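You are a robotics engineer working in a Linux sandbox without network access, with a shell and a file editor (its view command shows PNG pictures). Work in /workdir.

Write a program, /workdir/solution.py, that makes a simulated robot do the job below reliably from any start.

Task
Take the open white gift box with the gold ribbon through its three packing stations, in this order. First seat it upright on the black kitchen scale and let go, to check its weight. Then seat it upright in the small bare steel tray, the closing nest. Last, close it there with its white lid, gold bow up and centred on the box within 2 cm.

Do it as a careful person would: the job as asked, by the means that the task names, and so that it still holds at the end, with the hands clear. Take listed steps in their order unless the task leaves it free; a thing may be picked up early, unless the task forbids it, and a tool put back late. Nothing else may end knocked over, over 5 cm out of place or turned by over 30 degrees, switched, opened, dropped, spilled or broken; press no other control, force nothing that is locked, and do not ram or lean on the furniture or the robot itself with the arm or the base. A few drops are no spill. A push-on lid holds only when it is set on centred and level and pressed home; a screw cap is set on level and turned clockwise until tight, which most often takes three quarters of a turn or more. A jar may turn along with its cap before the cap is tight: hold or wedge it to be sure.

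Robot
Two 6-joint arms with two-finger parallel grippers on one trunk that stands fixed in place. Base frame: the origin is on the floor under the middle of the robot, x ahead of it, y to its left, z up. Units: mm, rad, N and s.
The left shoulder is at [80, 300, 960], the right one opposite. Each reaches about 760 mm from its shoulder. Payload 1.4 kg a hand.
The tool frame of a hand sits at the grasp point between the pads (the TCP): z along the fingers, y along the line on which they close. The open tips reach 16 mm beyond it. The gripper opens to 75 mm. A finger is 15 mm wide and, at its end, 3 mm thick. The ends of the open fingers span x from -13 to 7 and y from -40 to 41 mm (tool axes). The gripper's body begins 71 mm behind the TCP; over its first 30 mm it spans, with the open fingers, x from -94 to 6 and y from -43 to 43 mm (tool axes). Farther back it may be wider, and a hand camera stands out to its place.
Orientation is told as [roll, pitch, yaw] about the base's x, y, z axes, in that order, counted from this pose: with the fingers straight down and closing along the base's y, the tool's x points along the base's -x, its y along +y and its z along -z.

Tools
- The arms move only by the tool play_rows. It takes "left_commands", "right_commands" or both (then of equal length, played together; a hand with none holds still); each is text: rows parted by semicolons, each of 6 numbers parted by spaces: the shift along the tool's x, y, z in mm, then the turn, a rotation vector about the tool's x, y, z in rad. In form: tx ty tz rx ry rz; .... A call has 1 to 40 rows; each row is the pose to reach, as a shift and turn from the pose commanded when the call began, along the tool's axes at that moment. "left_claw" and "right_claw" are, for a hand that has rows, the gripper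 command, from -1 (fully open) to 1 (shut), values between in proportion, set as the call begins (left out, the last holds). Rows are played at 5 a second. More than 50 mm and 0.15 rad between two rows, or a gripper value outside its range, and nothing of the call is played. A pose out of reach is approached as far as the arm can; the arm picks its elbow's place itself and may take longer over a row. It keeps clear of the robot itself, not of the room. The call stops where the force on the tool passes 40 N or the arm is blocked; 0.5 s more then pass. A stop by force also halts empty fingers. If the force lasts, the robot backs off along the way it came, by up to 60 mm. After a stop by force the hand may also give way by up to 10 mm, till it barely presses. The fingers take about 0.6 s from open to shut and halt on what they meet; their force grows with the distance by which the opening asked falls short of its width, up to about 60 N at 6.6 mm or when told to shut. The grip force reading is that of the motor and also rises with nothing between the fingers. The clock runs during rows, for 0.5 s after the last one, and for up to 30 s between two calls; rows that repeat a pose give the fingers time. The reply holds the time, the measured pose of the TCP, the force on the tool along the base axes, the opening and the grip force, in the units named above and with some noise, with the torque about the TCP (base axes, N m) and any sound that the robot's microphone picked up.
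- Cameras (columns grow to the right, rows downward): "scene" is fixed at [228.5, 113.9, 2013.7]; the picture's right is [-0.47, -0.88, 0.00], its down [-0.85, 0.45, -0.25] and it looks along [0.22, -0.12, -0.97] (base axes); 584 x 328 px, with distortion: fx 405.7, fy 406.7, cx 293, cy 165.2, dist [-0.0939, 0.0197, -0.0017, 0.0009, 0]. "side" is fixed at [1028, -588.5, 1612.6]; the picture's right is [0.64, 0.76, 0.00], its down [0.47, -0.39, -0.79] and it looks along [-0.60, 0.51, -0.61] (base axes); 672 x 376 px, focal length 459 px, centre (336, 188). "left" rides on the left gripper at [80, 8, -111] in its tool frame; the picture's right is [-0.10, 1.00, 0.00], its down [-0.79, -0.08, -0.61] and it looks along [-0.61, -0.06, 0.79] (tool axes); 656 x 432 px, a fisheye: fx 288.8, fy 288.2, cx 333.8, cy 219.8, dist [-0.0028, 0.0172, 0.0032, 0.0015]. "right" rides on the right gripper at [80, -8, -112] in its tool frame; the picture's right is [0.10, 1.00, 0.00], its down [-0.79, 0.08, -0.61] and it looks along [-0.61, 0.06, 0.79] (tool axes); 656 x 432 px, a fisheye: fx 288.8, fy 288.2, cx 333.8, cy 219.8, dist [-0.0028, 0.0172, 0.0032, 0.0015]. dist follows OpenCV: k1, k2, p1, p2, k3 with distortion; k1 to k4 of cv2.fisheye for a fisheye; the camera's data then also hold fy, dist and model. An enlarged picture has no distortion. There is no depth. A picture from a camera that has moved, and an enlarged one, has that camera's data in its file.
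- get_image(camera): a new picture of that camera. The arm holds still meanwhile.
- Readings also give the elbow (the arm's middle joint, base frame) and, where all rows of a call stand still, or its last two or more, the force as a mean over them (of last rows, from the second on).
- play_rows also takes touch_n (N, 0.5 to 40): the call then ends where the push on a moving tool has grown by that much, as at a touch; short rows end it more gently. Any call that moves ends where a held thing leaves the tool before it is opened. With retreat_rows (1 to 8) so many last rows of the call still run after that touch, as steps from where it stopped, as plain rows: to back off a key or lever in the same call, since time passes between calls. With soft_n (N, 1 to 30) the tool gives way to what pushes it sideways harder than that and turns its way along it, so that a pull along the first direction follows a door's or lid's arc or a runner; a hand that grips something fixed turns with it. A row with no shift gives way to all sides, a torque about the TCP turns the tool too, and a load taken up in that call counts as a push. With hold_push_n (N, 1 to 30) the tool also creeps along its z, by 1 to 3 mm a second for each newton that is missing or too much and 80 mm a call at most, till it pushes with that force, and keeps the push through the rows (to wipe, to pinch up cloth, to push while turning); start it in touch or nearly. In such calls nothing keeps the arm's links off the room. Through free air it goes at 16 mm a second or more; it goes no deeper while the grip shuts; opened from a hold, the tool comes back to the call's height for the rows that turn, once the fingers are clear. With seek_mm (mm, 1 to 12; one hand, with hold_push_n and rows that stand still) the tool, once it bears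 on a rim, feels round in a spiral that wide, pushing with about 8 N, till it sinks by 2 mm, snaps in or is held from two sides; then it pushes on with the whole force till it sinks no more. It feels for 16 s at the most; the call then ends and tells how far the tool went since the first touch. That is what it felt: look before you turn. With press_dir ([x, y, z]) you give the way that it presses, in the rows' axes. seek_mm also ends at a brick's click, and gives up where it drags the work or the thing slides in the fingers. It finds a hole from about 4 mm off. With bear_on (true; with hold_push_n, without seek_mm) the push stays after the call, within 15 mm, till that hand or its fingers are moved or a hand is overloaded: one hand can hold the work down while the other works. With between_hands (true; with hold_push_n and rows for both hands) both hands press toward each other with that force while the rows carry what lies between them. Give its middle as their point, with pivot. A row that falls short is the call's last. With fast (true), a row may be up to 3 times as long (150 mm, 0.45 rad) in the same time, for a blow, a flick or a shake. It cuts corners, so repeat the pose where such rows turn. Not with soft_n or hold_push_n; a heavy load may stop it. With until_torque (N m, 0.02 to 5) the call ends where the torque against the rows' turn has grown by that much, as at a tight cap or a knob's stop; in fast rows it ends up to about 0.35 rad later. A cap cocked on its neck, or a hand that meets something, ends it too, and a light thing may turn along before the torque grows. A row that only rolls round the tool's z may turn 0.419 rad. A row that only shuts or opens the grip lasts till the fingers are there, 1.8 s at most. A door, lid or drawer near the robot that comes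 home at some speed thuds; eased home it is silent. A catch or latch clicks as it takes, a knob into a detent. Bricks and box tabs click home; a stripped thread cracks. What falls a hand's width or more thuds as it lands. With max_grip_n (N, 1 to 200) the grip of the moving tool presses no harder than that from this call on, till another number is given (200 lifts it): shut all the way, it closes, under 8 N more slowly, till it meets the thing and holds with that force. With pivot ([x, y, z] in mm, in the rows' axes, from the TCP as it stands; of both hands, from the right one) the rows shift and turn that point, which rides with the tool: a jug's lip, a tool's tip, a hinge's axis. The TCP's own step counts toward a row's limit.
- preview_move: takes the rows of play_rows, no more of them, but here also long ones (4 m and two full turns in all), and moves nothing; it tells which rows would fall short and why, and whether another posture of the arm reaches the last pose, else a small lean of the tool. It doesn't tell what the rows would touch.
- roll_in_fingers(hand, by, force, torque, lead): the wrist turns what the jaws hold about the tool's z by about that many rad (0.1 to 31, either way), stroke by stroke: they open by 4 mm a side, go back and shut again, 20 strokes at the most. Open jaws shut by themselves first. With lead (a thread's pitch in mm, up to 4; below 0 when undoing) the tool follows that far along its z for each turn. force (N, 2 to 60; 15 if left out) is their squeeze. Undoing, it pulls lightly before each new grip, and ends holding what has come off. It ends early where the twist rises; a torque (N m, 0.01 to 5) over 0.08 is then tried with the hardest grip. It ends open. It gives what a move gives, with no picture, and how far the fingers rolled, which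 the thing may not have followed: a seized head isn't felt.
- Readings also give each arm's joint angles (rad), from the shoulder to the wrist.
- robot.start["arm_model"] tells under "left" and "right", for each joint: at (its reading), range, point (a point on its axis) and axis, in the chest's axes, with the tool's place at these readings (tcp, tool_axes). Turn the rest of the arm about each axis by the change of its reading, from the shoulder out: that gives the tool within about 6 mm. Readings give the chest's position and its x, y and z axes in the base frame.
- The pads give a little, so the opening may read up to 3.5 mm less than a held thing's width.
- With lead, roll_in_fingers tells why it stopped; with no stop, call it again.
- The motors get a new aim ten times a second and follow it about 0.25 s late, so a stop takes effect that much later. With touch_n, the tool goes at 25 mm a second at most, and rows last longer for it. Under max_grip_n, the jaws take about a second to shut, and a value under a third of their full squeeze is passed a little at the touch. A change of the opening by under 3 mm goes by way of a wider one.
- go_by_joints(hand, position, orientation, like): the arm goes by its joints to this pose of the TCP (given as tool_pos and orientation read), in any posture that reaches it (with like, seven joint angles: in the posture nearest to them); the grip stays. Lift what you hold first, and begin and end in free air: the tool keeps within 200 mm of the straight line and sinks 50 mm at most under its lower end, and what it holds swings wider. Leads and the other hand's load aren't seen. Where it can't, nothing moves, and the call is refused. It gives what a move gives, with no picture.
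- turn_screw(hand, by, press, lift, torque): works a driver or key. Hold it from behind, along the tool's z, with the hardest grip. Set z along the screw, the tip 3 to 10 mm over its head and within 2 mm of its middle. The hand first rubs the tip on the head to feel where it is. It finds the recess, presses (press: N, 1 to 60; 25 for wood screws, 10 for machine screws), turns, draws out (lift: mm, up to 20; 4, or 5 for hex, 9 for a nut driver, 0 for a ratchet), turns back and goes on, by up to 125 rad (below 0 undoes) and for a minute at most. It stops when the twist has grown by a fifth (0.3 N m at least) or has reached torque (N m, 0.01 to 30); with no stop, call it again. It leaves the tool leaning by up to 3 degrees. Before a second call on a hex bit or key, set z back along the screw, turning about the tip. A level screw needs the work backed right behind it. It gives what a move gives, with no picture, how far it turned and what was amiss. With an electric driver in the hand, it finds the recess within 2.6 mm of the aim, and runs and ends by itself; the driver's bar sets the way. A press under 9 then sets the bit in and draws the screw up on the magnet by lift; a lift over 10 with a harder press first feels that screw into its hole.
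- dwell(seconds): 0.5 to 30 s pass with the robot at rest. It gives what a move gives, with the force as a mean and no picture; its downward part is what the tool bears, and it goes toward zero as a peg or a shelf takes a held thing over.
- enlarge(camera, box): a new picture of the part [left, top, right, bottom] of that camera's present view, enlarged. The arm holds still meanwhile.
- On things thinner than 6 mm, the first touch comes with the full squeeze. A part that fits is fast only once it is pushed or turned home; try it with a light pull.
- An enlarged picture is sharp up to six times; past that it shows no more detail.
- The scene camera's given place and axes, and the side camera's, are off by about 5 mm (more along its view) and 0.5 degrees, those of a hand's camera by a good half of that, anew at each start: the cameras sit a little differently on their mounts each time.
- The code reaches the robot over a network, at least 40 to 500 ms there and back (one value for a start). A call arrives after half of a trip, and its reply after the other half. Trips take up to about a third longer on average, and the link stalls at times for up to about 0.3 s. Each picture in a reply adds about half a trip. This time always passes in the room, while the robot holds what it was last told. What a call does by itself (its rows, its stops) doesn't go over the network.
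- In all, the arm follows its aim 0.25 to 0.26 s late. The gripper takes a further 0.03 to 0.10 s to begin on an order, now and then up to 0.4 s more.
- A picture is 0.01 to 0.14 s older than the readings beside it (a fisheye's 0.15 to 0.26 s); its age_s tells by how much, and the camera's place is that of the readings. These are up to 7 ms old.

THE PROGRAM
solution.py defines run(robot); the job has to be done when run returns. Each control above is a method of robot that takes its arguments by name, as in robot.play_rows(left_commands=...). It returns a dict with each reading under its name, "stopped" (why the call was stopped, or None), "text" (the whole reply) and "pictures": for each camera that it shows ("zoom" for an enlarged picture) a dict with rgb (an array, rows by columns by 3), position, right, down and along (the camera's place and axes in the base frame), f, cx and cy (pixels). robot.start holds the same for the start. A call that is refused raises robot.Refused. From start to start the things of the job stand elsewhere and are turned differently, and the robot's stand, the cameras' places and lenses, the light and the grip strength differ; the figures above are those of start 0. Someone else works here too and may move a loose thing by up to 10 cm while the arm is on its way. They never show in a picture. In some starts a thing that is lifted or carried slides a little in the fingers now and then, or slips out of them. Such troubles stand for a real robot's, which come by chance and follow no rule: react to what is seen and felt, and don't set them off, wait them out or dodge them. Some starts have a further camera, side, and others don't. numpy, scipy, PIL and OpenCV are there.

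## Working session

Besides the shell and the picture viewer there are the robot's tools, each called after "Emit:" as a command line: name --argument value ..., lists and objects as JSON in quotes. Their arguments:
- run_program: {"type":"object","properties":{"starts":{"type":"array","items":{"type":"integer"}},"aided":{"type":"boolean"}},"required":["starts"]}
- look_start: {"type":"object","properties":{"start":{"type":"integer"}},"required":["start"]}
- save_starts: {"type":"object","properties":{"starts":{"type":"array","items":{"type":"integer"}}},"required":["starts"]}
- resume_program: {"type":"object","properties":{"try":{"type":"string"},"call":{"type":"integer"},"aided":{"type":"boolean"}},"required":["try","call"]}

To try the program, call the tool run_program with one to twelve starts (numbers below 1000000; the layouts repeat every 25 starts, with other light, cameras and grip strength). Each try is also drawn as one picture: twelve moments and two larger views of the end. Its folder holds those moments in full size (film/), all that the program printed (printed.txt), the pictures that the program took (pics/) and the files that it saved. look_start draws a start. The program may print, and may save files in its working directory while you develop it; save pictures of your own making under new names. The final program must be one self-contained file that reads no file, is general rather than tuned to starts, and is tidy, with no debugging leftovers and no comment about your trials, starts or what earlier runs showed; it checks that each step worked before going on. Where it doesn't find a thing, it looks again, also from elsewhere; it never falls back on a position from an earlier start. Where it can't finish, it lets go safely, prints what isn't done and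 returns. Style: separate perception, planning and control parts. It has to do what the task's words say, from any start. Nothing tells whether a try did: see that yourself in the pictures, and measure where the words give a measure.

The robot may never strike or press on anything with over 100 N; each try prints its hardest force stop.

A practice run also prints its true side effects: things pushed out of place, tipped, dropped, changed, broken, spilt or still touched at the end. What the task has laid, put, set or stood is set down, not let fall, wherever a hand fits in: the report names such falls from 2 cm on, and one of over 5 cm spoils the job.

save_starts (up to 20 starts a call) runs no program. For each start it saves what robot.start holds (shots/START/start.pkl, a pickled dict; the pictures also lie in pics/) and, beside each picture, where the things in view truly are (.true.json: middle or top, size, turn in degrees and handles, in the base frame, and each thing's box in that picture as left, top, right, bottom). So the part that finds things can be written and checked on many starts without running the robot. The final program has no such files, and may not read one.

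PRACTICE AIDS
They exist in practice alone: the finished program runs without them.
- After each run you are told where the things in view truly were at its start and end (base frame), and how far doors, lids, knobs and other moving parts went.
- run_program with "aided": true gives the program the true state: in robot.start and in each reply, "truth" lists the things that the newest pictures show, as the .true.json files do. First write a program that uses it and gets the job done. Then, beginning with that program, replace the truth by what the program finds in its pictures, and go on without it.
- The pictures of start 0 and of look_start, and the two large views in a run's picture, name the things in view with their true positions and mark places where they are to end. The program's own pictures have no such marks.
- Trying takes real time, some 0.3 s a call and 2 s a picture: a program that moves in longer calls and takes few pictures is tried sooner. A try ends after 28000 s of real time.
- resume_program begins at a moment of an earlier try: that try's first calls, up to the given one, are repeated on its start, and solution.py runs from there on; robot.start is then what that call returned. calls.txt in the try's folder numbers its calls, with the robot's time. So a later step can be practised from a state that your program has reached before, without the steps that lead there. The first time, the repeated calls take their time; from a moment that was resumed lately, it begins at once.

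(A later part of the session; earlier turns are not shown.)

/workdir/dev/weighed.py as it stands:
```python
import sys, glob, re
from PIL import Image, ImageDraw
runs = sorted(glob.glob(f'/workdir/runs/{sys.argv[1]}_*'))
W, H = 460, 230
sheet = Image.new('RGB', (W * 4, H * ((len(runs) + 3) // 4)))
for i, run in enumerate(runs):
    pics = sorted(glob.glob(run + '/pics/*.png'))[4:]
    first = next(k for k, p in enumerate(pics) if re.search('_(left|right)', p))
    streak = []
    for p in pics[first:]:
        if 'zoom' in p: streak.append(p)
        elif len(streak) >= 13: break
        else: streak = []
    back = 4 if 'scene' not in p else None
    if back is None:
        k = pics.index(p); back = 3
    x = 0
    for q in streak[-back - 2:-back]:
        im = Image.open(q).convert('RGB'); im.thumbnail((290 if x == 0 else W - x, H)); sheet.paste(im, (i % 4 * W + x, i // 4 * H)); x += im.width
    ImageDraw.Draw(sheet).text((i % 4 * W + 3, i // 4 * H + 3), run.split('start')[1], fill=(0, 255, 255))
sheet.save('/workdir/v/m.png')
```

Emit:
run_program --starts '[312,313,314,315,316,317,318,319,320,321,322,323]'

```text
start 312: the program ran to its end; ended at 239 s after 171 calls; force stops 0; side effects: none; picture: runs/043_start312/film.png
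truly, at the start (base frame, mm): gift box middle [617.0, 340.0, 958.0], turned -120.0 degrees; kitchen scale pan top [578.0, 150.0, 928.0], turned -90.0 degrees; drip tray top [553.0, -35.0, 912.0], turned -179.0 degrees; box lid middle [460.0, -230.0, 936.0], turned -154.0 degrees; kitchen scale tare button middle [474.0, 95.0, 929.0], slid to -0.0 (shut 0.0, open 2.0); kitchen scale middle [560.0, 150.0, 919.0], turned -90.0 degrees; label drawer middle [587.0, 180.0, 829.0], slid to 0.0 (shut 0.0, open 300.0); tool drawer middle [587.0, -580.0, 829.0], slid to 0.0 (shut 0.0, open 300.0); drip tray middle [553.0, -32.0, 915.0], turned -179.0 degrees
truly, at the end (base frame, mm): gift box middle [557.0, -32.0, 962.0], turned -88.0 degrees; kitchen scale pan top [578.0, 150.0, 928.0], turned -90.0 degrees; drip tray top [553.0, -35.0, 912.0], turned -179.0 degrees; box lid middle [558.0, -33.0, 1011.0], turned -178.0 degrees; kitchen scale tare button middle [474.0, 95.0, 929.0], slid to -0.0 (shut 0.0, open 2.0)
truly, parts that move: kitchen scale tare button slides from 0 (shut) to 2 (open) mm: -0 at the start, -0 to -0 on the way, -0 at the end; label drawer slides from 0 (shut) to 300 (open) mm: 0 at the start, 0 to 0 on the way, 0 at the end; tool drawer slides from 0 (shut) to 300 (open) mm: 0 at the start, 0 to 0 on the way, 0 at the end; thermometer key slides from 0 (shut) to 2 (open) mm: -0 at the start, -0 to -0 on the way, -0 at the end
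Trouble: the box is not seen where it was.

start 313: the program ran to its end; ended at 176 s after 144 calls; force stops 0; side effects: none; picture: runs/043_start313/film.png
truly, at the start (base frame, mm): gift box middle [606.0, 390.0, 958.0], turned 41.0 degrees; kitchen scale pan top [578.0, 200.0, 928.0], turned -90.0 degrees; drip tray top [525.0, -21.0, 912.0], turned 33.0 degrees; box lid middle [539.0, -276.0, 936.0], turned 16.0 degrees; kitchen scale tare button middle [474.0, 145.0, 929.0], slid to -0.0 (shut 0.0, open 2.0); kitchen scale middle [560.0, 200.0, 919.0], turned -90.0 degrees; label drawer middle [587.0, 230.0, 829.0], slid to 0.0 (shut 0.0, open 300.0); drip tray middle [527.0, -24.0, 915.0], turned 33.0 degrees; tool drawer middle [587.0, -530.0, 829.0], slid to 0.0 (shut 0.0, open 300.0)
truly, at the end (base frame, mm): gift box middle [530.0, -24.0, 962.0], turned -57.0 degrees; kitchen scale pan top [578.0, 200.0, 928.0], turned -90.0 degrees; drip tray top [525.0, -22.0, 912.0], turned 33.0 degrees; box lid middle [531.0, -24.0, 1011.0], turned 33.0 degrees; kitchen scale tare button middle [474.0, 145.0, 929.0], slid to -0.0 (shut 0.0, open 2.0); kitchen scale middle [560.0, 200.0, 919.0], turned -90.0 degrees
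truly, parts that move: kitchen scale tare button slides from 0 (shut) to 2 (open) mm: -0 at the start, -0 to -0 on the way, -0 at the end; label drawer slides from 0 (shut) to 300 (open) mm: 0 at the start, 0 to 0 on the way, 0 at the end; tool drawer slides from 0 (shut) to 300 (open) mm: 0 at the start, 0 to 0 on the way, 0 at the end; dial turns from 0 (shut) to 355 (open) degrees: 0 at the start, 0 to 0 on the way, 0 at the end; thermometer key slides from 0 (shut) to 2 (open) mm: -0 at the start, -0 to -0 on the way, -0 at the end

start 314: the program ran to its end; ended at 175 s after 142 calls; force stops 0; side effects: none; picture: runs/043_start314/film.png
truly, at the start (base frame, mm): gift box middle [524.0, 152.0, 958.0], turned -44.0 degrees; kitchen scale pan top [628.0, -50.0, 928.0], turned -90.0 degrees; drip tray top [563.0, -274.0, 912.0], turned -12.0 degrees; box lid middle [565.0, -485.0, 936.0], turned 16.0 degrees; drip tray middle [562.0, -277.0, 915.0], turned -12.0 degrees; kitchen scale tare button middle [524.0, -105.0, 929.0], slid to -0.0 (shut 0.0, open 2.0); probe thermometer middle [750.0, 460.0, 917.0], turned -90.0 degrees; kitchen scale middle [610.0, -50.0, 919.0], turned -90.0 degrees; label drawer middle [637.0, -20.0, 829.0], slid to 0.0 (shut 0.0, open 300.0); wick drawer middle [637.0, 670.0, 829.0], slid to 0.0 (shut 0.0, open 300.0)
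truly, at the end (base frame, mm): gift box middle [570.0, -277.0, 962.0], turned -102.0 degrees; kitchen scale pan top [628.0, -50.0, 928.0], turned -90.0 degrees; drip tray top [563.0, -274.0, 912.0], turned -12.0 degrees; box lid middle [570.0, -276.0, 1011.0], turned -13.0 degrees; drip tray middle [562.0, -277.0, 915.0], turned -12.0 degrees
truly, parts that move: kitchen scale tare button slides from 0 (shut) to 2 (open) mm: -0 at the start, -0 to -0 on the way, -0 at the end; label drawer slides from 0 (shut) to 300 (open) mm: 0 at the start, 0 to 0 on the way, 0 at the end; wick drawer slides from 0 (shut) to 300 (open) mm: 0 at the start, 0 to 0 on the way, 0 at the end; thermometer key slides from 0 (shut) to 2 (open) mm: -0 at the start, -0 to -0 on the way, -0 at the end; tool drawer slides from 0 (shut) to 300 (open) mm: 0 at the start, 0 to 0 on the way, 0 at the end

start 315: the program ran to its end; ended at 253 s after 179 calls; force stops 0; side effects: none; picture: runs/043_start315/film.png
truly, at the start (base frame, mm): gift box middle [444.0, 455.0, 958.0], turned -139.0 degrees; kitchen scale pan top [528.0, 150.0, 928.0], turned -90.0 degrees; drip tray top [478.0, -156.0, 912.0], turned -90.0 degrees; box lid middle [510.0, -365.0, 936.0], turned -79.0 degrees; tool drawer middle [537.0, -580.0, 829.0], slid to 0.0 (shut 0.0, open 300.0); drip tray middle [475.0, -156.0, 915.0], turned -90.0 degrees
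truly, at the end (base frame, mm): gift box middle [475.0, -155.0, 962.0], turned -180.0 degrees; kitchen scale pan top [528.0, 150.0, 928.0], turned -90.0 degrees; drip tray top [478.0, -156.0, 912.0], turned -90.0 degrees; box lid middle [475.0, -155.0, 1011.0], turned 0.0 degrees; drip tray middle [475.0, -156.0, 915.0], turned -90.0 degrees; kitchen scale tare button middle [424.0, 95.0, 929.0], slid to -0.0 (shut 0.0, open 2.0); kitchen scale middle [510.0, 150.0, 919.0], turned -90.0 degrees; tool drawer middle [537.0, -580.0, 829.0], slid to 0.0 (shut 0.0, open 300.0)
truly, parts that move: tool drawer slides from 0 (shut) to 300 (open) mm: 0 at the start, 0 to 0 on the way, 0 at the end; kitchen scale tare button slides from 0 (shut) to 2 (open) mm: -0 at the start, -0 to -0 on the way, -0 at the end; label drawer slides from 0 (shut) to 300 (open) mm: 0 at the start, 0 to 0 on the way, 0 at the end; wick drawer slides from 0 (shut) to 300 (open) mm: 0 at the start, 0 to 0 on the way, 0 at the end; thermometer key slides from 0 (shut) to 2 (open) mm: -0 at the start, -0 to -0 on the way, -0 at the end
Trouble: the box does not sit right on the scale.

start 316: the program ran to its end; ended at 203 s after 166 calls; force stops 0; side effects: none; picture: runs/043_start316/film.png
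truly, at the start (base frame, mm): gift box middle [504.0, 351.0, 958.0], turned 105.0 degrees; kitchen scale pan top [578.0, 150.0, 928.0], turned -90.0 degrees; drip tray top [507.0, -58.0, 912.0], turned 154.0 degrees; box lid middle [468.0, -321.0, 936.0], turned 46.0 degrees; tool drawer middle [587.0, -580.0, 829.0], slid to 0.0 (shut 0.0, open 300.0)
truly, at the end (base frame, mm): gift box middle [515.0, -55.0, 962.0], turned 64.0 degrees; kitchen scale pan top [578.0, 150.0, 928.0], turned -90.0 degrees; drip tray top [508.0, -57.0, 912.0], turned 154.0 degrees; box lid middle [515.0, -54.0, 1011.0], turned 64.0 degrees; kitchen scale tare button middle [474.0, 95.0, 929.0], slid to -0.0 (shut 0.0, open 2.0)
truly, parts that move: tool drawer slides from 0 (shut) to 300 (open) mm: 0 at the start, 0 to 0 on the way, 0 at the end; kitchen scale tare button slides from 0 (shut) to 2 (open) mm: -0 at the start, -0 to -0 on the way, -0 at the end; label drawer slides from 0 (shut) to 300 (open) mm: 0 at the start, 0 to 0 on the way, 0 at the end; thermometer key slides from 0 (shut) to 2 (open) mm: -0 at the start, -0 to -0 on the way, -0 at the end
Trouble: the box is not seen where it was.

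start 317: the program ran to its end; ended at 185 s after 144 calls; force stops 0; side effects: none; picture: runs/043_start317/film.png
truly, at the start (base frame, mm): gift box middle [520.0, 321.0, 958.0], turned -52.0 degrees; kitchen scale pan top [578.0, 100.0, 928.0], turned -90.0 degrees; drip tray top [529.0, -113.0, 912.0], turned 1.0 degrees; box lid middle [498.0, -443.0, 936.0], turned -142.0 degrees; drip tray middle [529.0, -116.0, 915.0], turned 1.0 degrees; kitchen scale tare button middle [474.0, 45.0, 929.0], slid to -0.0 (shut 0.0, open 2.0); kitchen scale middle [560.0, 100.0, 919.0], turned -90.0 degrees; label drawer middle [587.0, 130.0, 829.0], slid to 0.0 (shut 0.0, open 300.0); tool drawer middle [587.0, -630.0, 829.0], slid to 0.0 (shut 0.0, open 300.0)
truly, at the end (base frame, mm): gift box middle [534.0, -114.0, 962.0], turned -89.0 degrees; kitchen scale pan top [578.0, 100.0, 928.0], turned -90.0 degrees; drip tray top [529.0, -113.0, 912.0], turned 1.0 degrees; box lid middle [534.0, -114.0, 1011.0], turned -179.0 degrees
truly, parts that move: kitchen scale tare button slides from 0 (shut) to 2 (open) mm: -0 at the start, -0 to -0 on the way, -0 at the end; label drawer slides from 0 (shut) to 300 (open) mm: 0 at the start, 0 to 0 on the way, 0 at the end; tool drawer slides from 0 (shut) to 300 (open) mm: 0 at the start, 0 to 0 on the way, 0 at the end; thermometer key slides from 0 (shut) to 2 (open) mm: -0 at the start, -0 to -0 on the way, -0 at the end

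start 318: the program ran to its end; ended at 248 s after 147 calls; force stops 0; side effects: none; picture: runs/043_start318/film.png
truly, at the start (base frame, mm): gift box middle [522.0, 457.0, 958.0], turned 125.0 degrees; kitchen scale pan top [528.0, 150.0, 928.0], turned -90.0 degrees; drip tray top [458.0, -45.0, 912.0], turned -10.0 degrees; box lid middle [476.0, -251.0, 936.0], turned -10.0 degrees; tool drawer middle [537.0, -580.0, 829.0], slid to 0.0 (shut 0.0, open 300.0)
truly, at the end (base frame, mm): gift box middle [459.0, -50.0, 962.0], turned 80.0 degrees; kitchen scale pan top [528.0, 150.0, 928.0], turned -90.0 degrees; drip tray top [458.0, -45.0, 912.0], turned -10.0 degrees; box lid middle [459.0, -51.0, 1011.0], turned -10.0 degrees; kitchen scale tare button middle [424.0, 95.0, 929.0], slid to -0.0 (shut 0.0, open 2.0); kitchen scale middle [510.0, 150.0, 919.0], turned -90.0 degrees; tool drawer middle [537.0, -580.0, 829.0], slid to 0.0 (shut 0.0, open 300.0)
truly, parts that move: tool drawer slides from 0 (shut) to 300 (open) mm: 0 at the start, 0 to 0 on the way, 0 at the end; kitchen scale tare button slides from 0 (shut) to 2 (open) mm: -0 at the start, -0 to -0 on the way, -0 at the end; label drawer slides from 0 (shut) to 300 (open) mm: 0 at the start, 0 to 0 on the way, 0 at the end; thermometer key slides from 0 (shut) to 2 (open) mm: -0 at the start, -0 to -0 on the way, -0 at the end; wick drawer slides from 0 (shut) to 300 (open) mm: 0 at the start, 0 to 0 on the way, 0 at the end

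start 319: the program ran to its end; ended at 169 s after 139 calls; force stops 0; side effects: none; picture: runs/043_start319/film.png
truly, at the start (base frame, mm): gift box middle [475.0, 431.0, 958.0], turned -68.0 degrees; kitchen scale pan top [528.0, 150.0, 928.0], turned -90.0 degrees; drip tray top [460.0, -63.0, 912.0], turned -171.0 degrees; box lid middle [480.0, -313.0, 936.0], turned -54.0 degrees; tool drawer middle [537.0, -580.0, 829.0], slid to 0.0 (shut 0.0, open 300.0)
truly, at the end (base frame, mm): gift box middle [461.0, -58.0, 962.0], turned -81.0 degrees; kitchen scale pan top [528.0, 150.0, 928.0], turned -90.0 degrees; drip tray top [461.0, -63.0, 912.0], turned -171.0 degrees; box lid middle [461.0, -58.0, 1011.0], turned 9.0 degrees; kitchen scale tare button middle [424.0, 95.0, 929.0], slid to -0.0 (shut 0.0, open 2.0); kitchen scale middle [510.0, 150.0, 919.0], turned -90.0 degrees; tool drawer middle [537.0, -580.0, 829.0], slid to 0.0 (shut 0.0, open 300.0)
truly, parts that move: tool drawer slides from 0 (shut) to 300 (open) mm: 0 at the start, 0 to 0 on the way, 0 at the end; kitchen scale tare button slides from 0 (shut) to 2 (open) mm: -0 at the start, -0 to -0 on the way, -0 at the end; label drawer slides from 0 (shut) to 300 (open) mm: 0 at the start, 0 to 0 on the way, 0 at the end; wick drawer slides from 0 (shut) to 300 (open) mm: 0 at the start, 0 to 0 on the way, 0 at the end; thermometer key slides from 0 (shut) to 2 (open) mm: -0 at the start, -0 to -0 on the way, -0 at the end

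start 320: the program ran to its end; ended at 324 s after 213 calls; force stops 0; side effects: none; picture: runs/043_start320/film.png
truly, at the start (base frame, mm): gift box middle [580.0, 375.0, 958.0], turned -95.0 degrees; kitchen scale pan top [528.0, 200.0, 928.0], turned -90.0 degrees; drip tray top [484.0, -10.0, 912.0], turned -153.0 degrees; box lid middle [452.0, -239.0, 936.0], turned 147.0 degrees; kitchen scale tare button middle [424.0, 145.0, 929.0], slid to -0.0 (shut 0.0, open 2.0); kitchen scale middle [510.0, 200.0, 919.0], turned -90.0 degrees; label drawer middle [537.0, 230.0, 829.0], slid to 0.0 (shut 0.0, open 300.0); tool drawer middle [537.0, -530.0, 829.0], slid to 0.0 (shut 0.0, open 300.0); drip tray middle [483.0, -7.0, 915.0], turned -153.0 degrees; thermometer key middle [650.0, 612.0, 924.0], slid to -0.0 (shut 0.0, open 2.0); probe thermometer middle [650.0, 710.0, 917.0], turned -90.0 degrees
truly, at the end (base frame, mm): gift box middle [492.0, -1.0, 962.0], turned -153.0 degrees; kitchen scale pan top [528.0, 200.0, 928.0], turned -90.0 degrees; drip tray top [484.0, -9.0, 912.0], turned -153.0 degrees; box lid middle [492.0, -1.0, 1011.0], turned -153.0 degrees; kitchen scale tare button middle [424.0, 145.0, 929.0], slid to -0.0 (shut 0.0, open 2.0); kitchen scale middle [510.0, 200.0, 919.0], turned -90.0 degrees; tool drawer middle [537.0, -530.0, 829.0], slid to 0.0 (shut 0.0, open 300.0); label drawer middle [537.0, 230.0, 829.0], slid to 0.0 (shut 0.0, open 300.0)
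truly, parts that move: kitchen scale tare button slides from 0 (shut) to 2 (open) mm: -0 at the start, -0 to -0 on the way, -0 at the end; label drawer slides from 0 (shut) to 300 (open) mm: 0 at the start, 0 to 0 on the way, 0 at the end; tool drawer slides from 0 (shut) to 300 (open) mm: 0 at the start, 0 to 0 on the way, 0 at the end; thermometer key slides from 0 (shut) to 2 (open) mm: -0 at the start, -0 to -0 on the way, -0 at the end
Trouble: the box is not seen where it was.
Trouble: the lid is not where it should be.

start 321: the program ran to its end; ended at 172 s after 142 calls; force stops 0; side effects: none; picture: runs/043_start321/film.png
truly, at the start (base frame, mm): gift box middle [642.0, 352.0, 958.0], turned -16.0 degrees; kitchen scale pan top [578.0, 100.0, 928.0], turned -90.0 degrees; drip tray top [538.0, -90.0, 912.0], turned 169.0 degrees; box lid middle [511.0, -299.0, 936.0], turned 49.0 degrees; kitchen scale tare button middle [474.0, 45.0, 929.0], slid to -0.0 (shut 0.0, open 2.0); drip tray middle [539.0, -87.0, 915.0], turned 169.0 degrees; kitchen scale middle [560.0, 100.0, 919.0], turned -90.0 degrees; label drawer middle [587.0, 130.0, 829.0], slid to 0.0 (shut 0.0, open 300.0); tool drawer middle [587.0, -630.0, 829.0], slid to 0.0 (shut 0.0, open 300.0); thermometer key middle [700.0, 512.0, 924.0], slid to -0.0 (shut 0.0, open 2.0)
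truly, at the end (base frame, mm): gift box middle [543.0, -87.0, 962.0], turned -11.0 degrees; kitchen scale pan top [578.0, 100.0, 928.0], turned -90.0 degrees; drip tray top [538.0, -90.0, 912.0], turned 169.0 degrees; box lid middle [544.0, -87.0, 1011.0], turned -11.0 degrees
truly, parts that move: kitchen scale tare button slides from 0 (shut) to 2 (open) mm: -0 at the start, -0 to -0 on the way, -0 at the end; label drawer slides from 0 (shut) to 300 (open) mm: 0 at the start, 0 to 0 on the way, 0 at the end; tool drawer slides from 0 (shut) to 300 (open) mm: 0 at the start, 0 to 0 on the way, 0 at the end; thermometer key slides from 0 (shut) to 2 (open) mm: -0 at the start, -0 to -0 on the way, -0 at the end; dial turns from 0 (shut) to 355 (open) degrees: 0 at the start, 0 to 0 on the way, 0 at the end

start 322: the program ran to its end; ended at 247 s after 184 calls; force stops 0; side effects: none; picture: runs/043_start322/film.png
truly, at the start (base frame, mm): gift box middle [534.0, 337.0, 958.0], turned -93.0 degrees; kitchen scale pan top [578.0, 100.0, 928.0], turned -90.0 degrees; drip tray top [519.0, -110.0, 912.0], turned 15.0 degrees; box lid middle [479.0, -435.0, 936.0], turned 100.0 degrees; drip tray middle [520.0, -113.0, 915.0], turned 15.0 degrees; kitchen scale tare button middle [474.0, 45.0, 929.0], slid to -0.0 (shut 0.0, open 2.0); probe thermometer middle [700.0, 610.0, 917.0], turned -90.0 degrees; wick drawer middle [587.0, 820.0, 829.0], slid to 0.0 (shut 0.0, open 300.0); tool drawer middle [587.0, -630.0, 829.0], slid to 0.0 (shut 0.0, open 300.0)
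truly, at the end (base frame, mm): gift box middle [535.0, -109.0, 962.0], turned -166.0 degrees; kitchen scale pan top [578.0, 100.0, 928.0], turned -90.0 degrees; drip tray top [519.0, -110.0, 912.0], turned 15.0 degrees; box lid middle [536.0, -109.0, 1011.0], turned -166.0 degrees
truly, parts that move: kitchen scale tare button slides from 0 (shut) to 2 (open) mm: -0 at the start, -0 to -0 on the way, -0 at the end; wick drawer slides from 0 (shut) to 300 (open) mm: 0 at the start, 0 to 0 on the way, 0 at the end; tool drawer slides from 0 (shut) to 300 (open) mm: 0 at the start, 0 to 0 on the way, 0 at the end; label drawer slides from 0 (shut) to 300 (open) mm: 0 at the start, 0 to 0 on the way, 0 at the end; thermometer key slides from 0 (shut) to 2 (open) mm: -0 at the start, -0 to -0 on the way, -0 at the end

start 323: the program ran to its end; ended at 234 s after 138 calls; force stops 0; side effects: none; picture: runs/043_start323/film.png
truly, at the start (base frame, mm): gift box middle [539.0, 370.0, 958.0], turned -166.0 degrees; kitchen scale pan top [528.0, 150.0, 928.0], turned -90.0 degrees; drip tray top [488.0, -120.0, 912.0], turned -85.0 degrees; box lid middle [482.0, -414.0, 936.0], turned -155.0 degrees; kitchen scale tare button middle [424.0, 95.0, 929.0], slid to -0.0 (shut 0.0, open 2.0); kitchen scale middle [510.0, 150.0, 919.0], turned -90.0 degrees; drip tray middle [485.0, -120.0, 915.0], turned -85.0 degrees; label drawer middle [537.0, 180.0, 829.0], slid to 0.0 (shut 0.0, open 300.0); tool drawer middle [537.0, -580.0, 829.0], slid to 0.0 (shut 0.0, open 300.0); thermometer key middle [650.0, 562.0, 924.0], slid to -0.0 (shut 0.0, open 2.0); probe thermometer middle [650.0, 660.0, 917.0], turned -90.0 degrees
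truly, at the end (base frame, mm): gift box middle [486.0, -120.0, 962.0], turned 95.0 degrees; kitchen scale pan top [528.0, 150.0, 928.0], turned -90.0 degrees; drip tray top [488.0, -120.0, 912.0], turned -85.0 degrees; box lid middle [486.0, -119.0, 1011.0], turned -174.0 degrees; kitchen scale tare button middle [424.0, 95.0, 929.0], slid to -0.0 (shut 0.0, open 2.0); kitchen scale middle [510.0, 150.0, 919.0], turned -90.0 degrees; drip tray middle [485.0, -120.0, 915.0], turned -85.0 degrees; tool drawer middle [537.0, -580.0, 829.0], slid to 0.0 (shut 0.0, open 300.0)
truly, parts that move: kitchen scale tare button slides from 0 (shut) to 2 (open) mm: -0 at the start, -0 to -0 on the way, -0 at the end; label drawer slides from 0 (shut) to 300 (open) mm: 0 at the start, 0 to 0 on the way, 0 at the end; tool drawer slides from 0 (shut) to 300 (open) mm: 0 at the start, 0 to 0 on the way, 0 at the end; thermometer key slides from 0 (shut) to 2 (open) mm: -0 at the start, -0 to -0 on the way, -0 at the end
```

```bash
cd /workdir; python3 dev/weighed.py 043; ls runs/043_start315 runs/043_start315/pics | head -150 | tr '\n' ' '; cat runs/043_start315/printed.txt
```

```text
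runs/043_start315: calls.txt film film.png pics printed.txt solution.py  runs/043_start315/pics: 000_left.json 000_left.png 000_right.json 000_right.png 000_scene.json 000_scene.png 000_side.json 000_side.png 006_scene.json 006_scene.png 007_zoom.json 007_zoom.png 008_scene.json 008_scene.png 009_zoom.json 009_zoom.png 010_scene.json 010_scene.png 011_zoom.json 011_zoom.png 012_scene.json 012_scene.png 013_zoom.json 013_zoom.png 014_zoom.json 014_zoom.png 015_zoom.json 015_zoom.png 016_zoom.json 016_zoom.png 017_zoom.json 017_zoom.png 021_right.json 021_right.png 023_left.json 023_left.png 026_left.json 026_left.png 027_zoom.json 027_zoom.png 029_left.json 029_left.png 030_zoom.json 030_zoom.png 038_zoom.json 038_zoom.png 039_zoom.json 039_zoom.png 043_zoom.json 043_zoom.png 044_zoom.json 044_zoom.png 046_zoom.json 046_zoom.png 047_zoom.json 047_zoom.png 050_zoom.json 050_zoom.png 051_zoom.json 051_zoom.png 053_zoom.json 053_zoom.png 055_zoom.json 055_zoom.png 062_zoom.json 062_zoom.png 063_zoom.json 063_zoom.png 066_zoom.json 066_zoom.png 067_zoom.json 067_zoom.png 068_zoom.json 068_zoom.png 069_zoom.json 069_zoom.png 073_right.json 073_right.png 075_left.json 075_left.png 078_left.json 078_left.png 079_zoom.json 079_zoom.png 082_left.json 082_left.png 083_zoom.json 083_zoom.png 090_zoom.json 090_zoom.png 091_zoom.json 091_zoom.png 095_zoom.json 095_zoom.png 096_zoom.json 096_zoom.png 098_zoom.json 098_zoom.png 099_zoom.json 099_zoom.png 101_zoom.json 101_zoom.png 102_zoom.json 102_zoom.png 110_zoom.json 110_zoom.png 111_zoom.json 111_zoom.png 113_zoom.json 113_zoom.png 114_zoom.json 114_zoom.png 115_zoom.json 115_zoom.png 116_zoom.json 116_zoom.png 120_right.json 120_right.png 122_left.json 122_left.png 124_left.json 124_left.png 126_zoom.json 126_zoom.png 128_left.json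 128_left.png 129_zoom.json 129_zoom.png 137_zoom.json 137_zoom.png 138_zoom.json 138_zoom.png 142_zoom.json 142_zoom.png 143_zoom.json 143_zoom.png 145_zoom.json 145_zoom.png 146_zoom.json 146_zoom.png 148_zoom.json Trouble: the box does not sit right on the scale.
```

View /workdir/v/m.png

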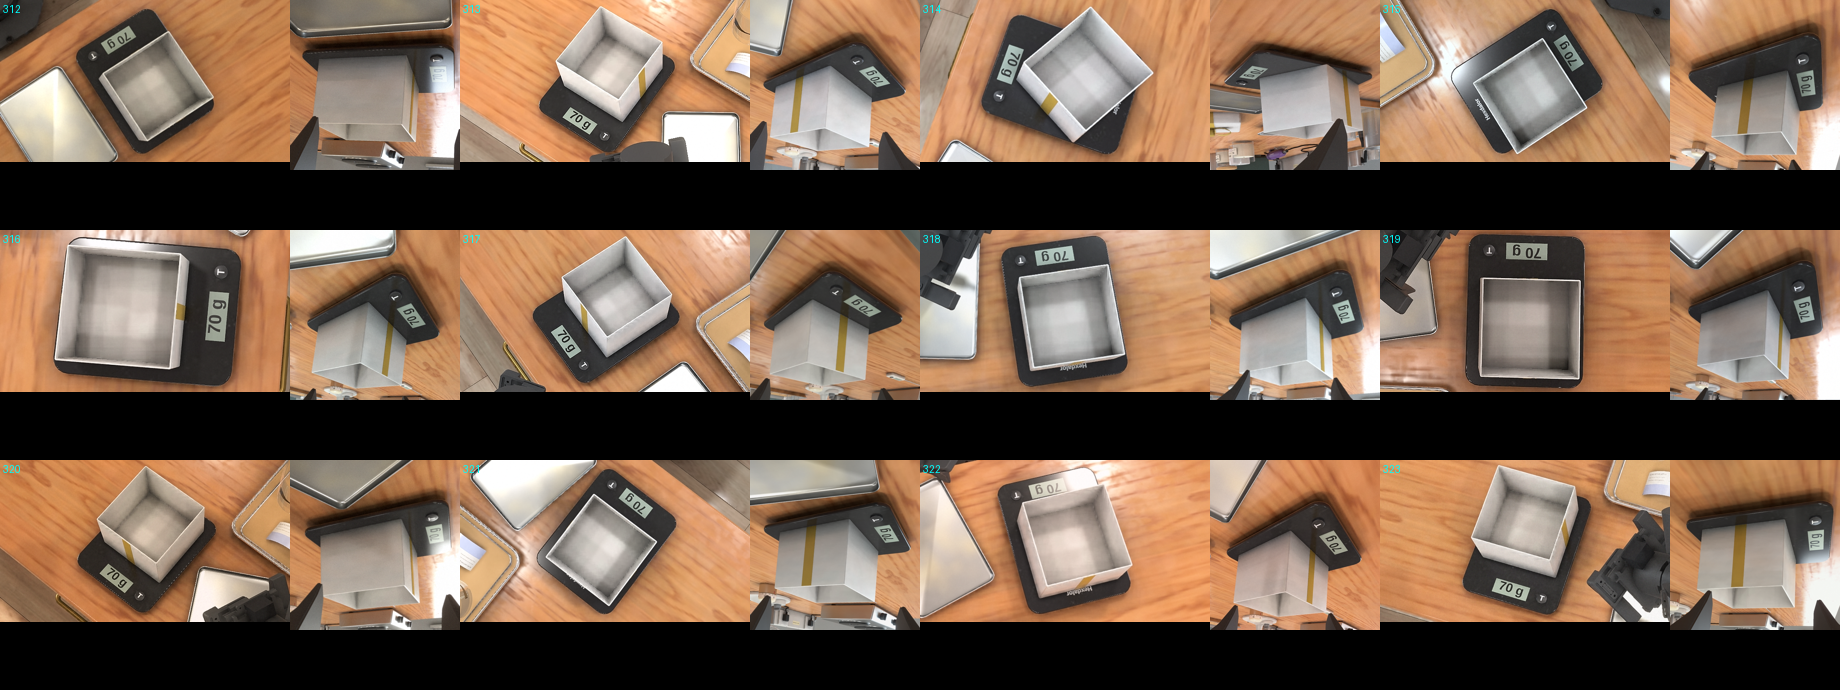

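View /workdir/runs/043_start315/film.png

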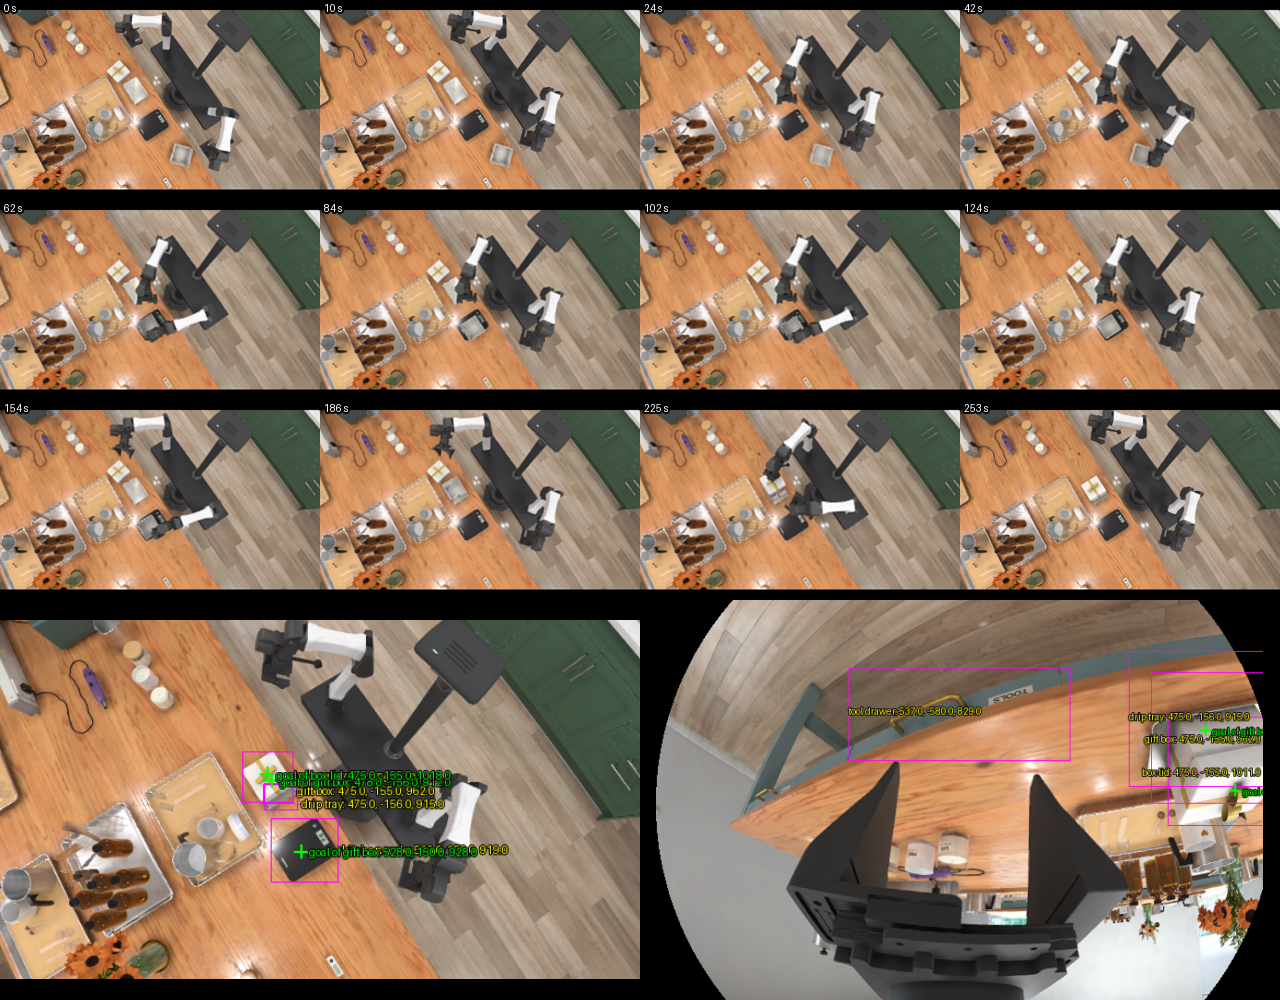

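```bash
cd /workdir; cat > dev/sheet.py <<'E'
import sys, glob
from PIL import Image, ImageDraw
run = sys.argv[1]; nums = sys.argv[2:]
W, H, C = 450, 300, 4
sheet = Image.new('RGB', (W * C, H * ((len(nums) + C - 1) // C)))
for i, n in enumerate(nums):
    p = glob.glob(f'/workdir/runs/{run}/pics/{int(n):03d}_*.png')[0]
    im = Image.open(p).convert('RGB'); im.thumbnail((W, H)); sheet.paste(im, (i % C * W, i // C * H))
    ImageDraw.Draw(sheet).text((i % C * W + 3, i // C * H + 3), p.split('/')[-1], fill=(0, 255, 255))
sheet.save('/workdir/v/m.png')
E
python3 dev/sheet.py 043_start315 50 51 53 55 62 63 66 67; ls runs/043_start320/pics | grep png | tr '\n' ' ' | sed 's/.png//g' | cut -c900-; sed -n 45,62p runs/043_start315/calls.txt | cut -c1-150
```

```text
right 214_zoom 217_right 218_zoom 222_zoom 223_zoom 227_zoom 228_zoom 230_zoom 231_zoom 233_zoom 234_zoom 236_zoom 237_zoom 243_zoom 244_zoom 
45 61.7 s play_rows
46 61.9 s enlarge
47 62.2 s enlarge
48 63.6 s play_rows
49 65.7 s play_rows
50 67.9 s play_rows
51 68.9 s play_rows
52 72.2 s play_rows
53 72.4 s enlarge
54 72.8 s enlarge
55 77.4 s play_rows
56 77.6 s enlarge
57 78.0 s enlarge
58 78.4 s enlarge
59 78.8 s enlarge
60 83.7 s play_rows
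61 84.8 s play_rows
62 85.0 s get_image
```

View /workdir/v/m.png

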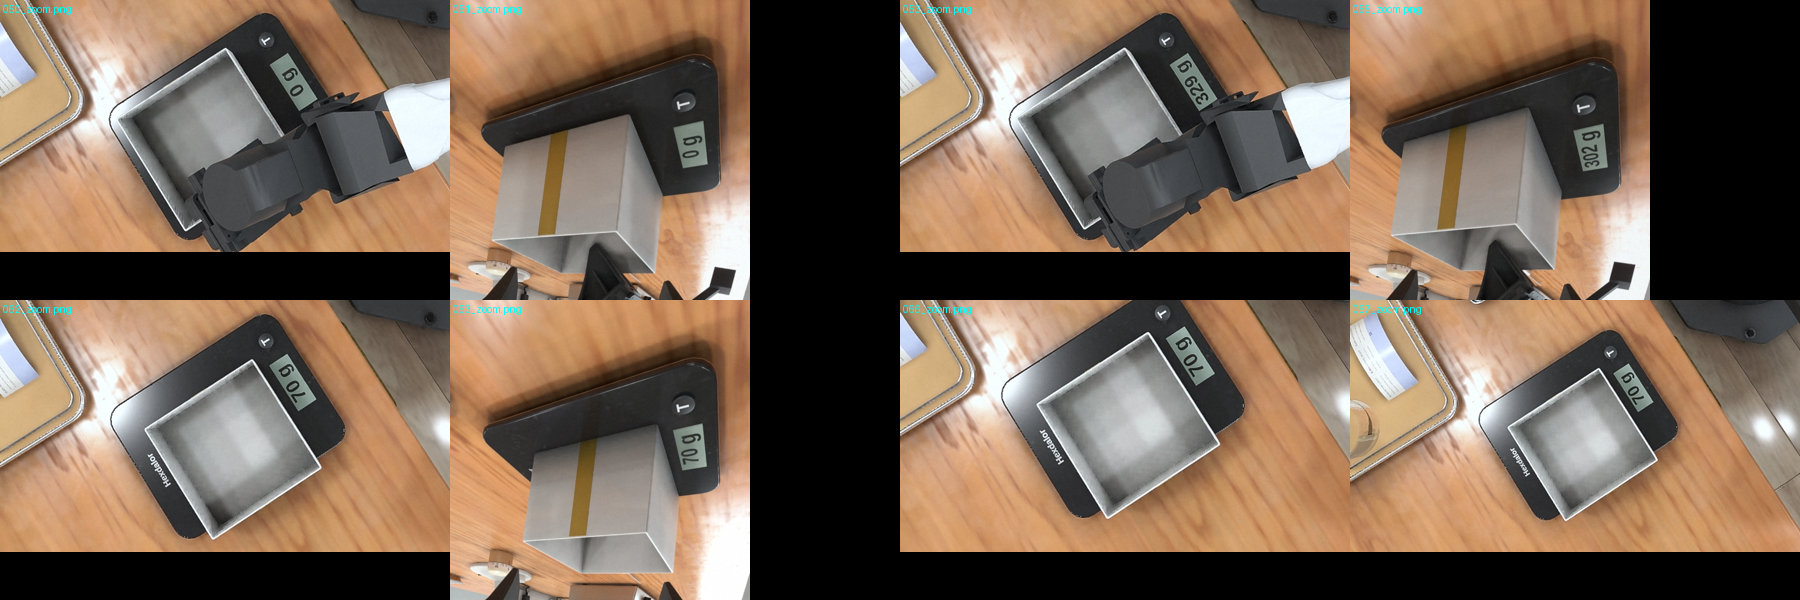

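```bash
cd /workdir; sed -n 36,55p runs/043_start315/calls.txt | cut -c1-100 | tr '\n' ';'; cat > solution.py <<'E'
def run(robot):
    s = robot.start
    print(s['time'], s['left_tool_pos'], s['left_orientation'], s['left_width'], s['left_contact_force'])
    r = robot.get_image(camera='scene')
    for t in r.get('truth') or []:
        if t['name'] == 'gift box': print(t)
E
```

```text
36 53.5 s play_rows;37 53.7 s enlarge;38 54.1 s enlarge;39 56.2 s play_rows;40 56.4 s enlarge;41 56.8 s enlarge;42 59.1 s play_rows;43 59.3 s enlarge;44 59.7 s enlarge;45 61.7 s play_rows;46 61.9 s enlarge;47 62.2 s enlarge;48 63.6 s play_rows;49 65.7 s play_rows;50 67.9 s play_rows;51 68.9 s play_rows;52 72.2 s play_rows;53 72.4 s enlarge;54 72.8 s enlarge;55 77.4 s play_rows;
```

Emit:
resume_program --try "043_start315" --call 50 --aided true

```text
start 315: the program ran to its end; ended at 68 s after 1 calls; force stops 0; side effects: none; picture: runs/044_start315/film.png
truly, at the start (base frame, mm): gift box middle [444.0, 455.0, 958.0], turned -139.0 degrees; kitchen scale pan top [528.0, 150.0, 928.0], turned -90.0 degrees; drip tray top [478.0, -156.0, 912.0], turned -90.0 degrees; box lid middle [510.0, -365.0, 936.0], turned -79.0 degrees; tool drawer middle [537.0, -580.0, 829.0], slid to 0.0 (shut 0.0, open 300.0); drip tray middle [475.0, -156.0, 915.0], turned -90.0 degrees
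truly, at the end (base frame, mm): gift box middle [530.0, 149.0, 976.0], turned 180.0 degrees; kitchen scale pan top [528.0, 150.0, 928.0], turned -90.0 degrees; drip tray top [478.0, -156.0, 912.0], turned -90.0 degrees; box lid middle [510.0, -365.0, 936.0], turned -79.0 degrees; kitchen scale middle [510.0, 150.0, 919.0], turned -90.0 degrees; kitchen scale tare button middle [424.0, 95.0, 929.0], slid to -0.0 (shut 0.0, open 2.0); label drawer middle [537.0, 180.0, 829.0], slid to 0.0 (shut 0.0, open 300.0); drip tray middle [475.0, -156.0, 915.0], turned -90.0 degrees; curled label strip middle [682.0, -69.0, 927.0], turned -91.0 degrees; candle glass middle [768.0, -7.0, 956.0], turned -91.0 degrees; candle glass middle [766.0, -109.0, 956.0], turned -91.0 degrees; tabbed wick middle [799.0, -177.0, 918.0], turned -91.0 degrees; sheet pan middle [785.0, -174.0, 923.0], turned -91.0 degrees; probe thermometer middle [650.0, 660.0, 917.0], turned -90.0 degrees; tabbed wick middle [799.0, -201.0, 918.0], turned -91.0 degrees; parchment liner middle [793.0, -174.0, 914.0], its own corners [[640.0, 37.0, 913.0], [635.0, -381.0, 913.0], [939.0, -363.0, 932.0], [943.0, 11.0, 930.0]], 100% lying open
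truly, parts that move: tool drawer slides from 0 (shut) to 300 (open) mm: 0 at the start, 0 to 0 on the way, 0 at the end; kitchen scale tare button slides from 0 (shut) to 2 (open) mm: -0 at the start, -0 to -0 on the way, -0 at the end; label drawer slides from 0 (shut) to 300 (open) mm: 0 at the start, 0 to 0 on the way, 0 at the end; wick drawer slides from 0 (shut) to 300 (open) mm: 0 at the start, 0 to 0 on the way, 0 at the end
67.9 [508.2, 213.0, 1060.1] [-0.049, -0.74, 0.014] 74.9 [-0.3, 0.8, -2.7]
{'name': 'gift box', 'centre': [530.0, 149.0, 976.0], 'size': [131.0, 131.0, 97.0], 'yaw': 180.0, 'tilt': 0, 'foot_top_z': [928.0, 1025.0]}
```

Emit:
resume_program --try "043_start315" --call 52 --aided true

```text
start 315: the program ran to its end; ended at 73 s after 1 calls; force stops 0; side effects: none; picture: runs/045_start315/film.png
truly, at the start (base frame, mm): gift box middle [444.0, 455.0, 958.0], turned -139.0 degrees; kitchen scale pan top [528.0, 150.0, 928.0], turned -90.0 degrees; drip tray top [478.0, -156.0, 912.0], turned -90.0 degrees; box lid middle [510.0, -365.0, 936.0], turned -79.0 degrees; tool drawer middle [537.0, -580.0, 829.0], slid to 0.0 (shut 0.0, open 300.0); drip tray middle [475.0, -156.0, 915.0], turned -90.0 degrees
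truly, at the end (base frame, mm): gift box middle [513.0, 174.0, 976.0], turned -180.0 degrees; kitchen scale pan top [528.0, 150.0, 928.0], turned -90.0 degrees; drip tray top [478.0, -156.0, 912.0], turned -90.0 degrees; box lid middle [510.0, -365.0, 936.0], turned -79.0 degrees; kitchen scale tare button middle [424.0, 95.0, 929.0], slid to -0.0 (shut 0.0, open 2.0); kitchen scale middle [510.0, 150.0, 919.0], turned -90.0 degrees; drip tray middle [475.0, -156.0, 915.0], turned -90.0 degrees; curled label strip middle [682.0, -69.0, 927.0], turned -91.0 degrees; candle glass middle [768.0, -7.0, 956.0], turned -91.0 degrees; candle glass middle [766.0, -109.0, 956.0], turned -91.0 degrees; tabbed wick middle [799.0, -177.0, 918.0], turned -91.0 degrees; sheet pan middle [785.0, -174.0, 923.0], turned -91.0 degrees; tabbed wick middle [799.0, -201.0, 918.0], turned -91.0 degrees; parchment liner middle [793.0, -174.0, 914.0], its own corners [[640.0, 37.0, 913.0], [635.0, -381.0, 913.0], [939.0, -363.0, 932.0], [943.0, 11.0, 930.0]], 100% lying open
truly, parts that move: tool drawer slides from 0 (shut) to 300 (open) mm: 0 at the start, 0 to 0 on the way, 0 at the end; kitchen scale tare button slides from 0 (shut) to 2 (open) mm: -0 at the start, -0 to -0 on the way, -0 at the end; thermometer key slides from 0 (shut) to 2 (open) mm: -0 at the start, -0 to -0 on the way, -0 at the end
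72.2 [234.9, 421.4, 1090.7] [0.004, -0.445, 0.611] 74.9 [1.1, 0.7, 2.3]
{'name': 'gift box', 'centre': [513.0, 174.0, 976.0], 'size': [131.0, 131.0, 97.0], 'yaw': -180.0, 'tilt': 0, 'foot_top_z': [928.0, 1025.0]}
```

```bash
cd /workdir; cp v/solution_043.py solution.py; md5sum solution.py; ls runs/043_start320/pics | grep png | sed 's/.png//g' | awk -F_ '$1>135' | tr '\n' ' '
```

```text
75c91bb9265e20cb3e6228e44ccb6509  solution.py
136_left 138_right 140_right 141_zoom 144_right 145_zoom 149_zoom 150_zoom 155_zoom 156_zoom 158_zoom 159_zoom 161_zoom 162_zoom 165_zoom 166_zoom 169_zoom 170_zoom 172_zoom 173_zoom 176_zoom 177_zoom 180_zoom 181_zoom 183_zoom 184_zoom 203_zoom 204_zoom 205_zoom 206_zoom 209_left 211_right 213_right 214_zoom 217_right 218_zoom 222_zoom 223_zoom 227_zoom 228_zoom 230_zoom 231_zoom 233_zoom 234_zoom 236_zoom 237_zoom 243_zoom 244_zoom 
```

View /workdir/runs/043_start320/film.png

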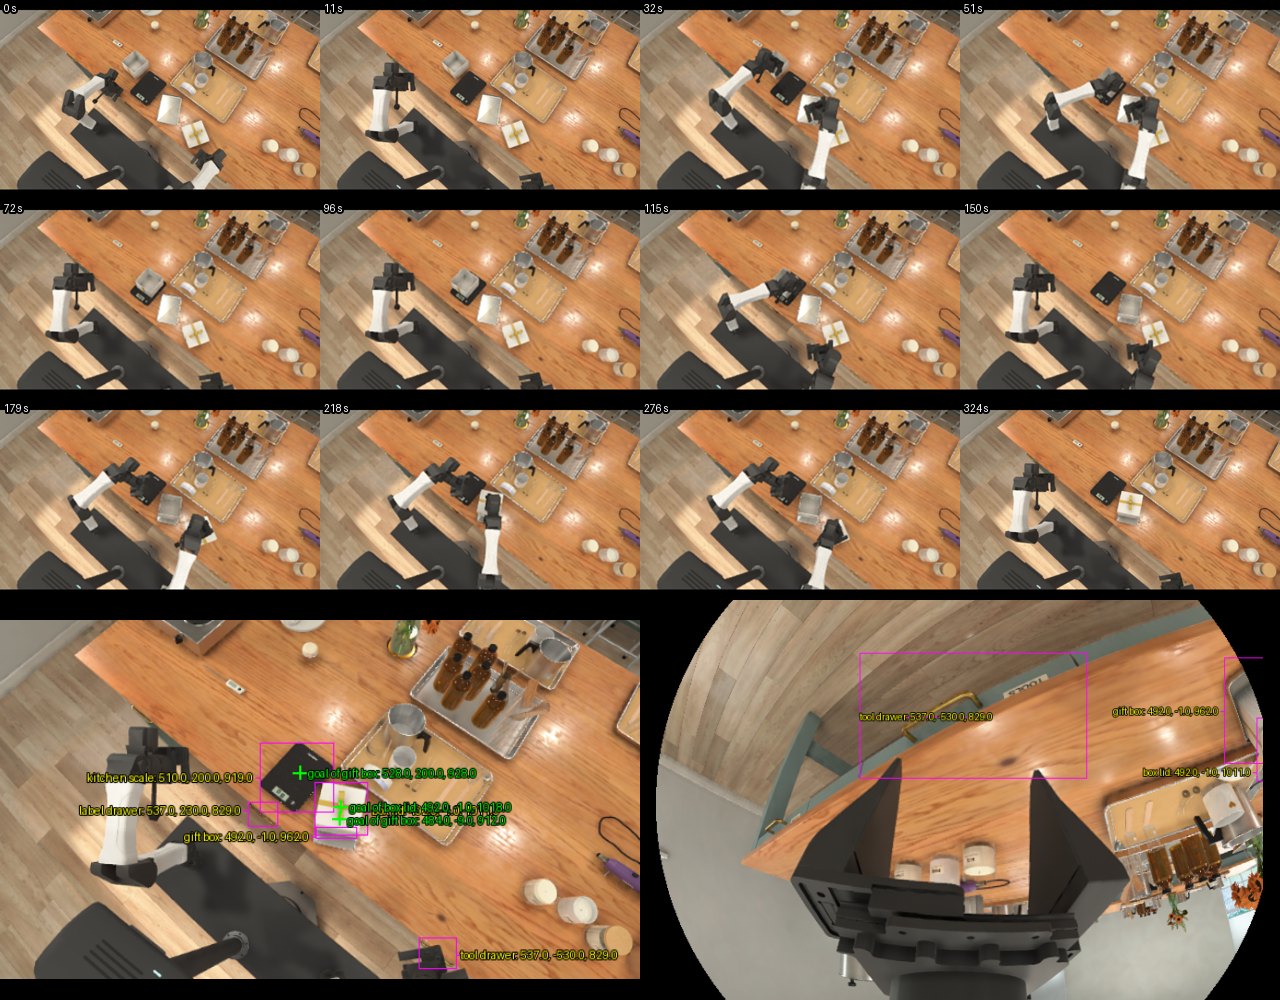

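```bash
cd /workdir; python3 dev/sheet.py 043_start320 155 156 158 159 161 162 165 166 169 170 172 173 176 177 180 181 183 184 230 231; cat runs/043_start320/printed.txt
```

```text
Trouble: the box is not seen where it was.
Trouble: the lid is not where it should be.
```

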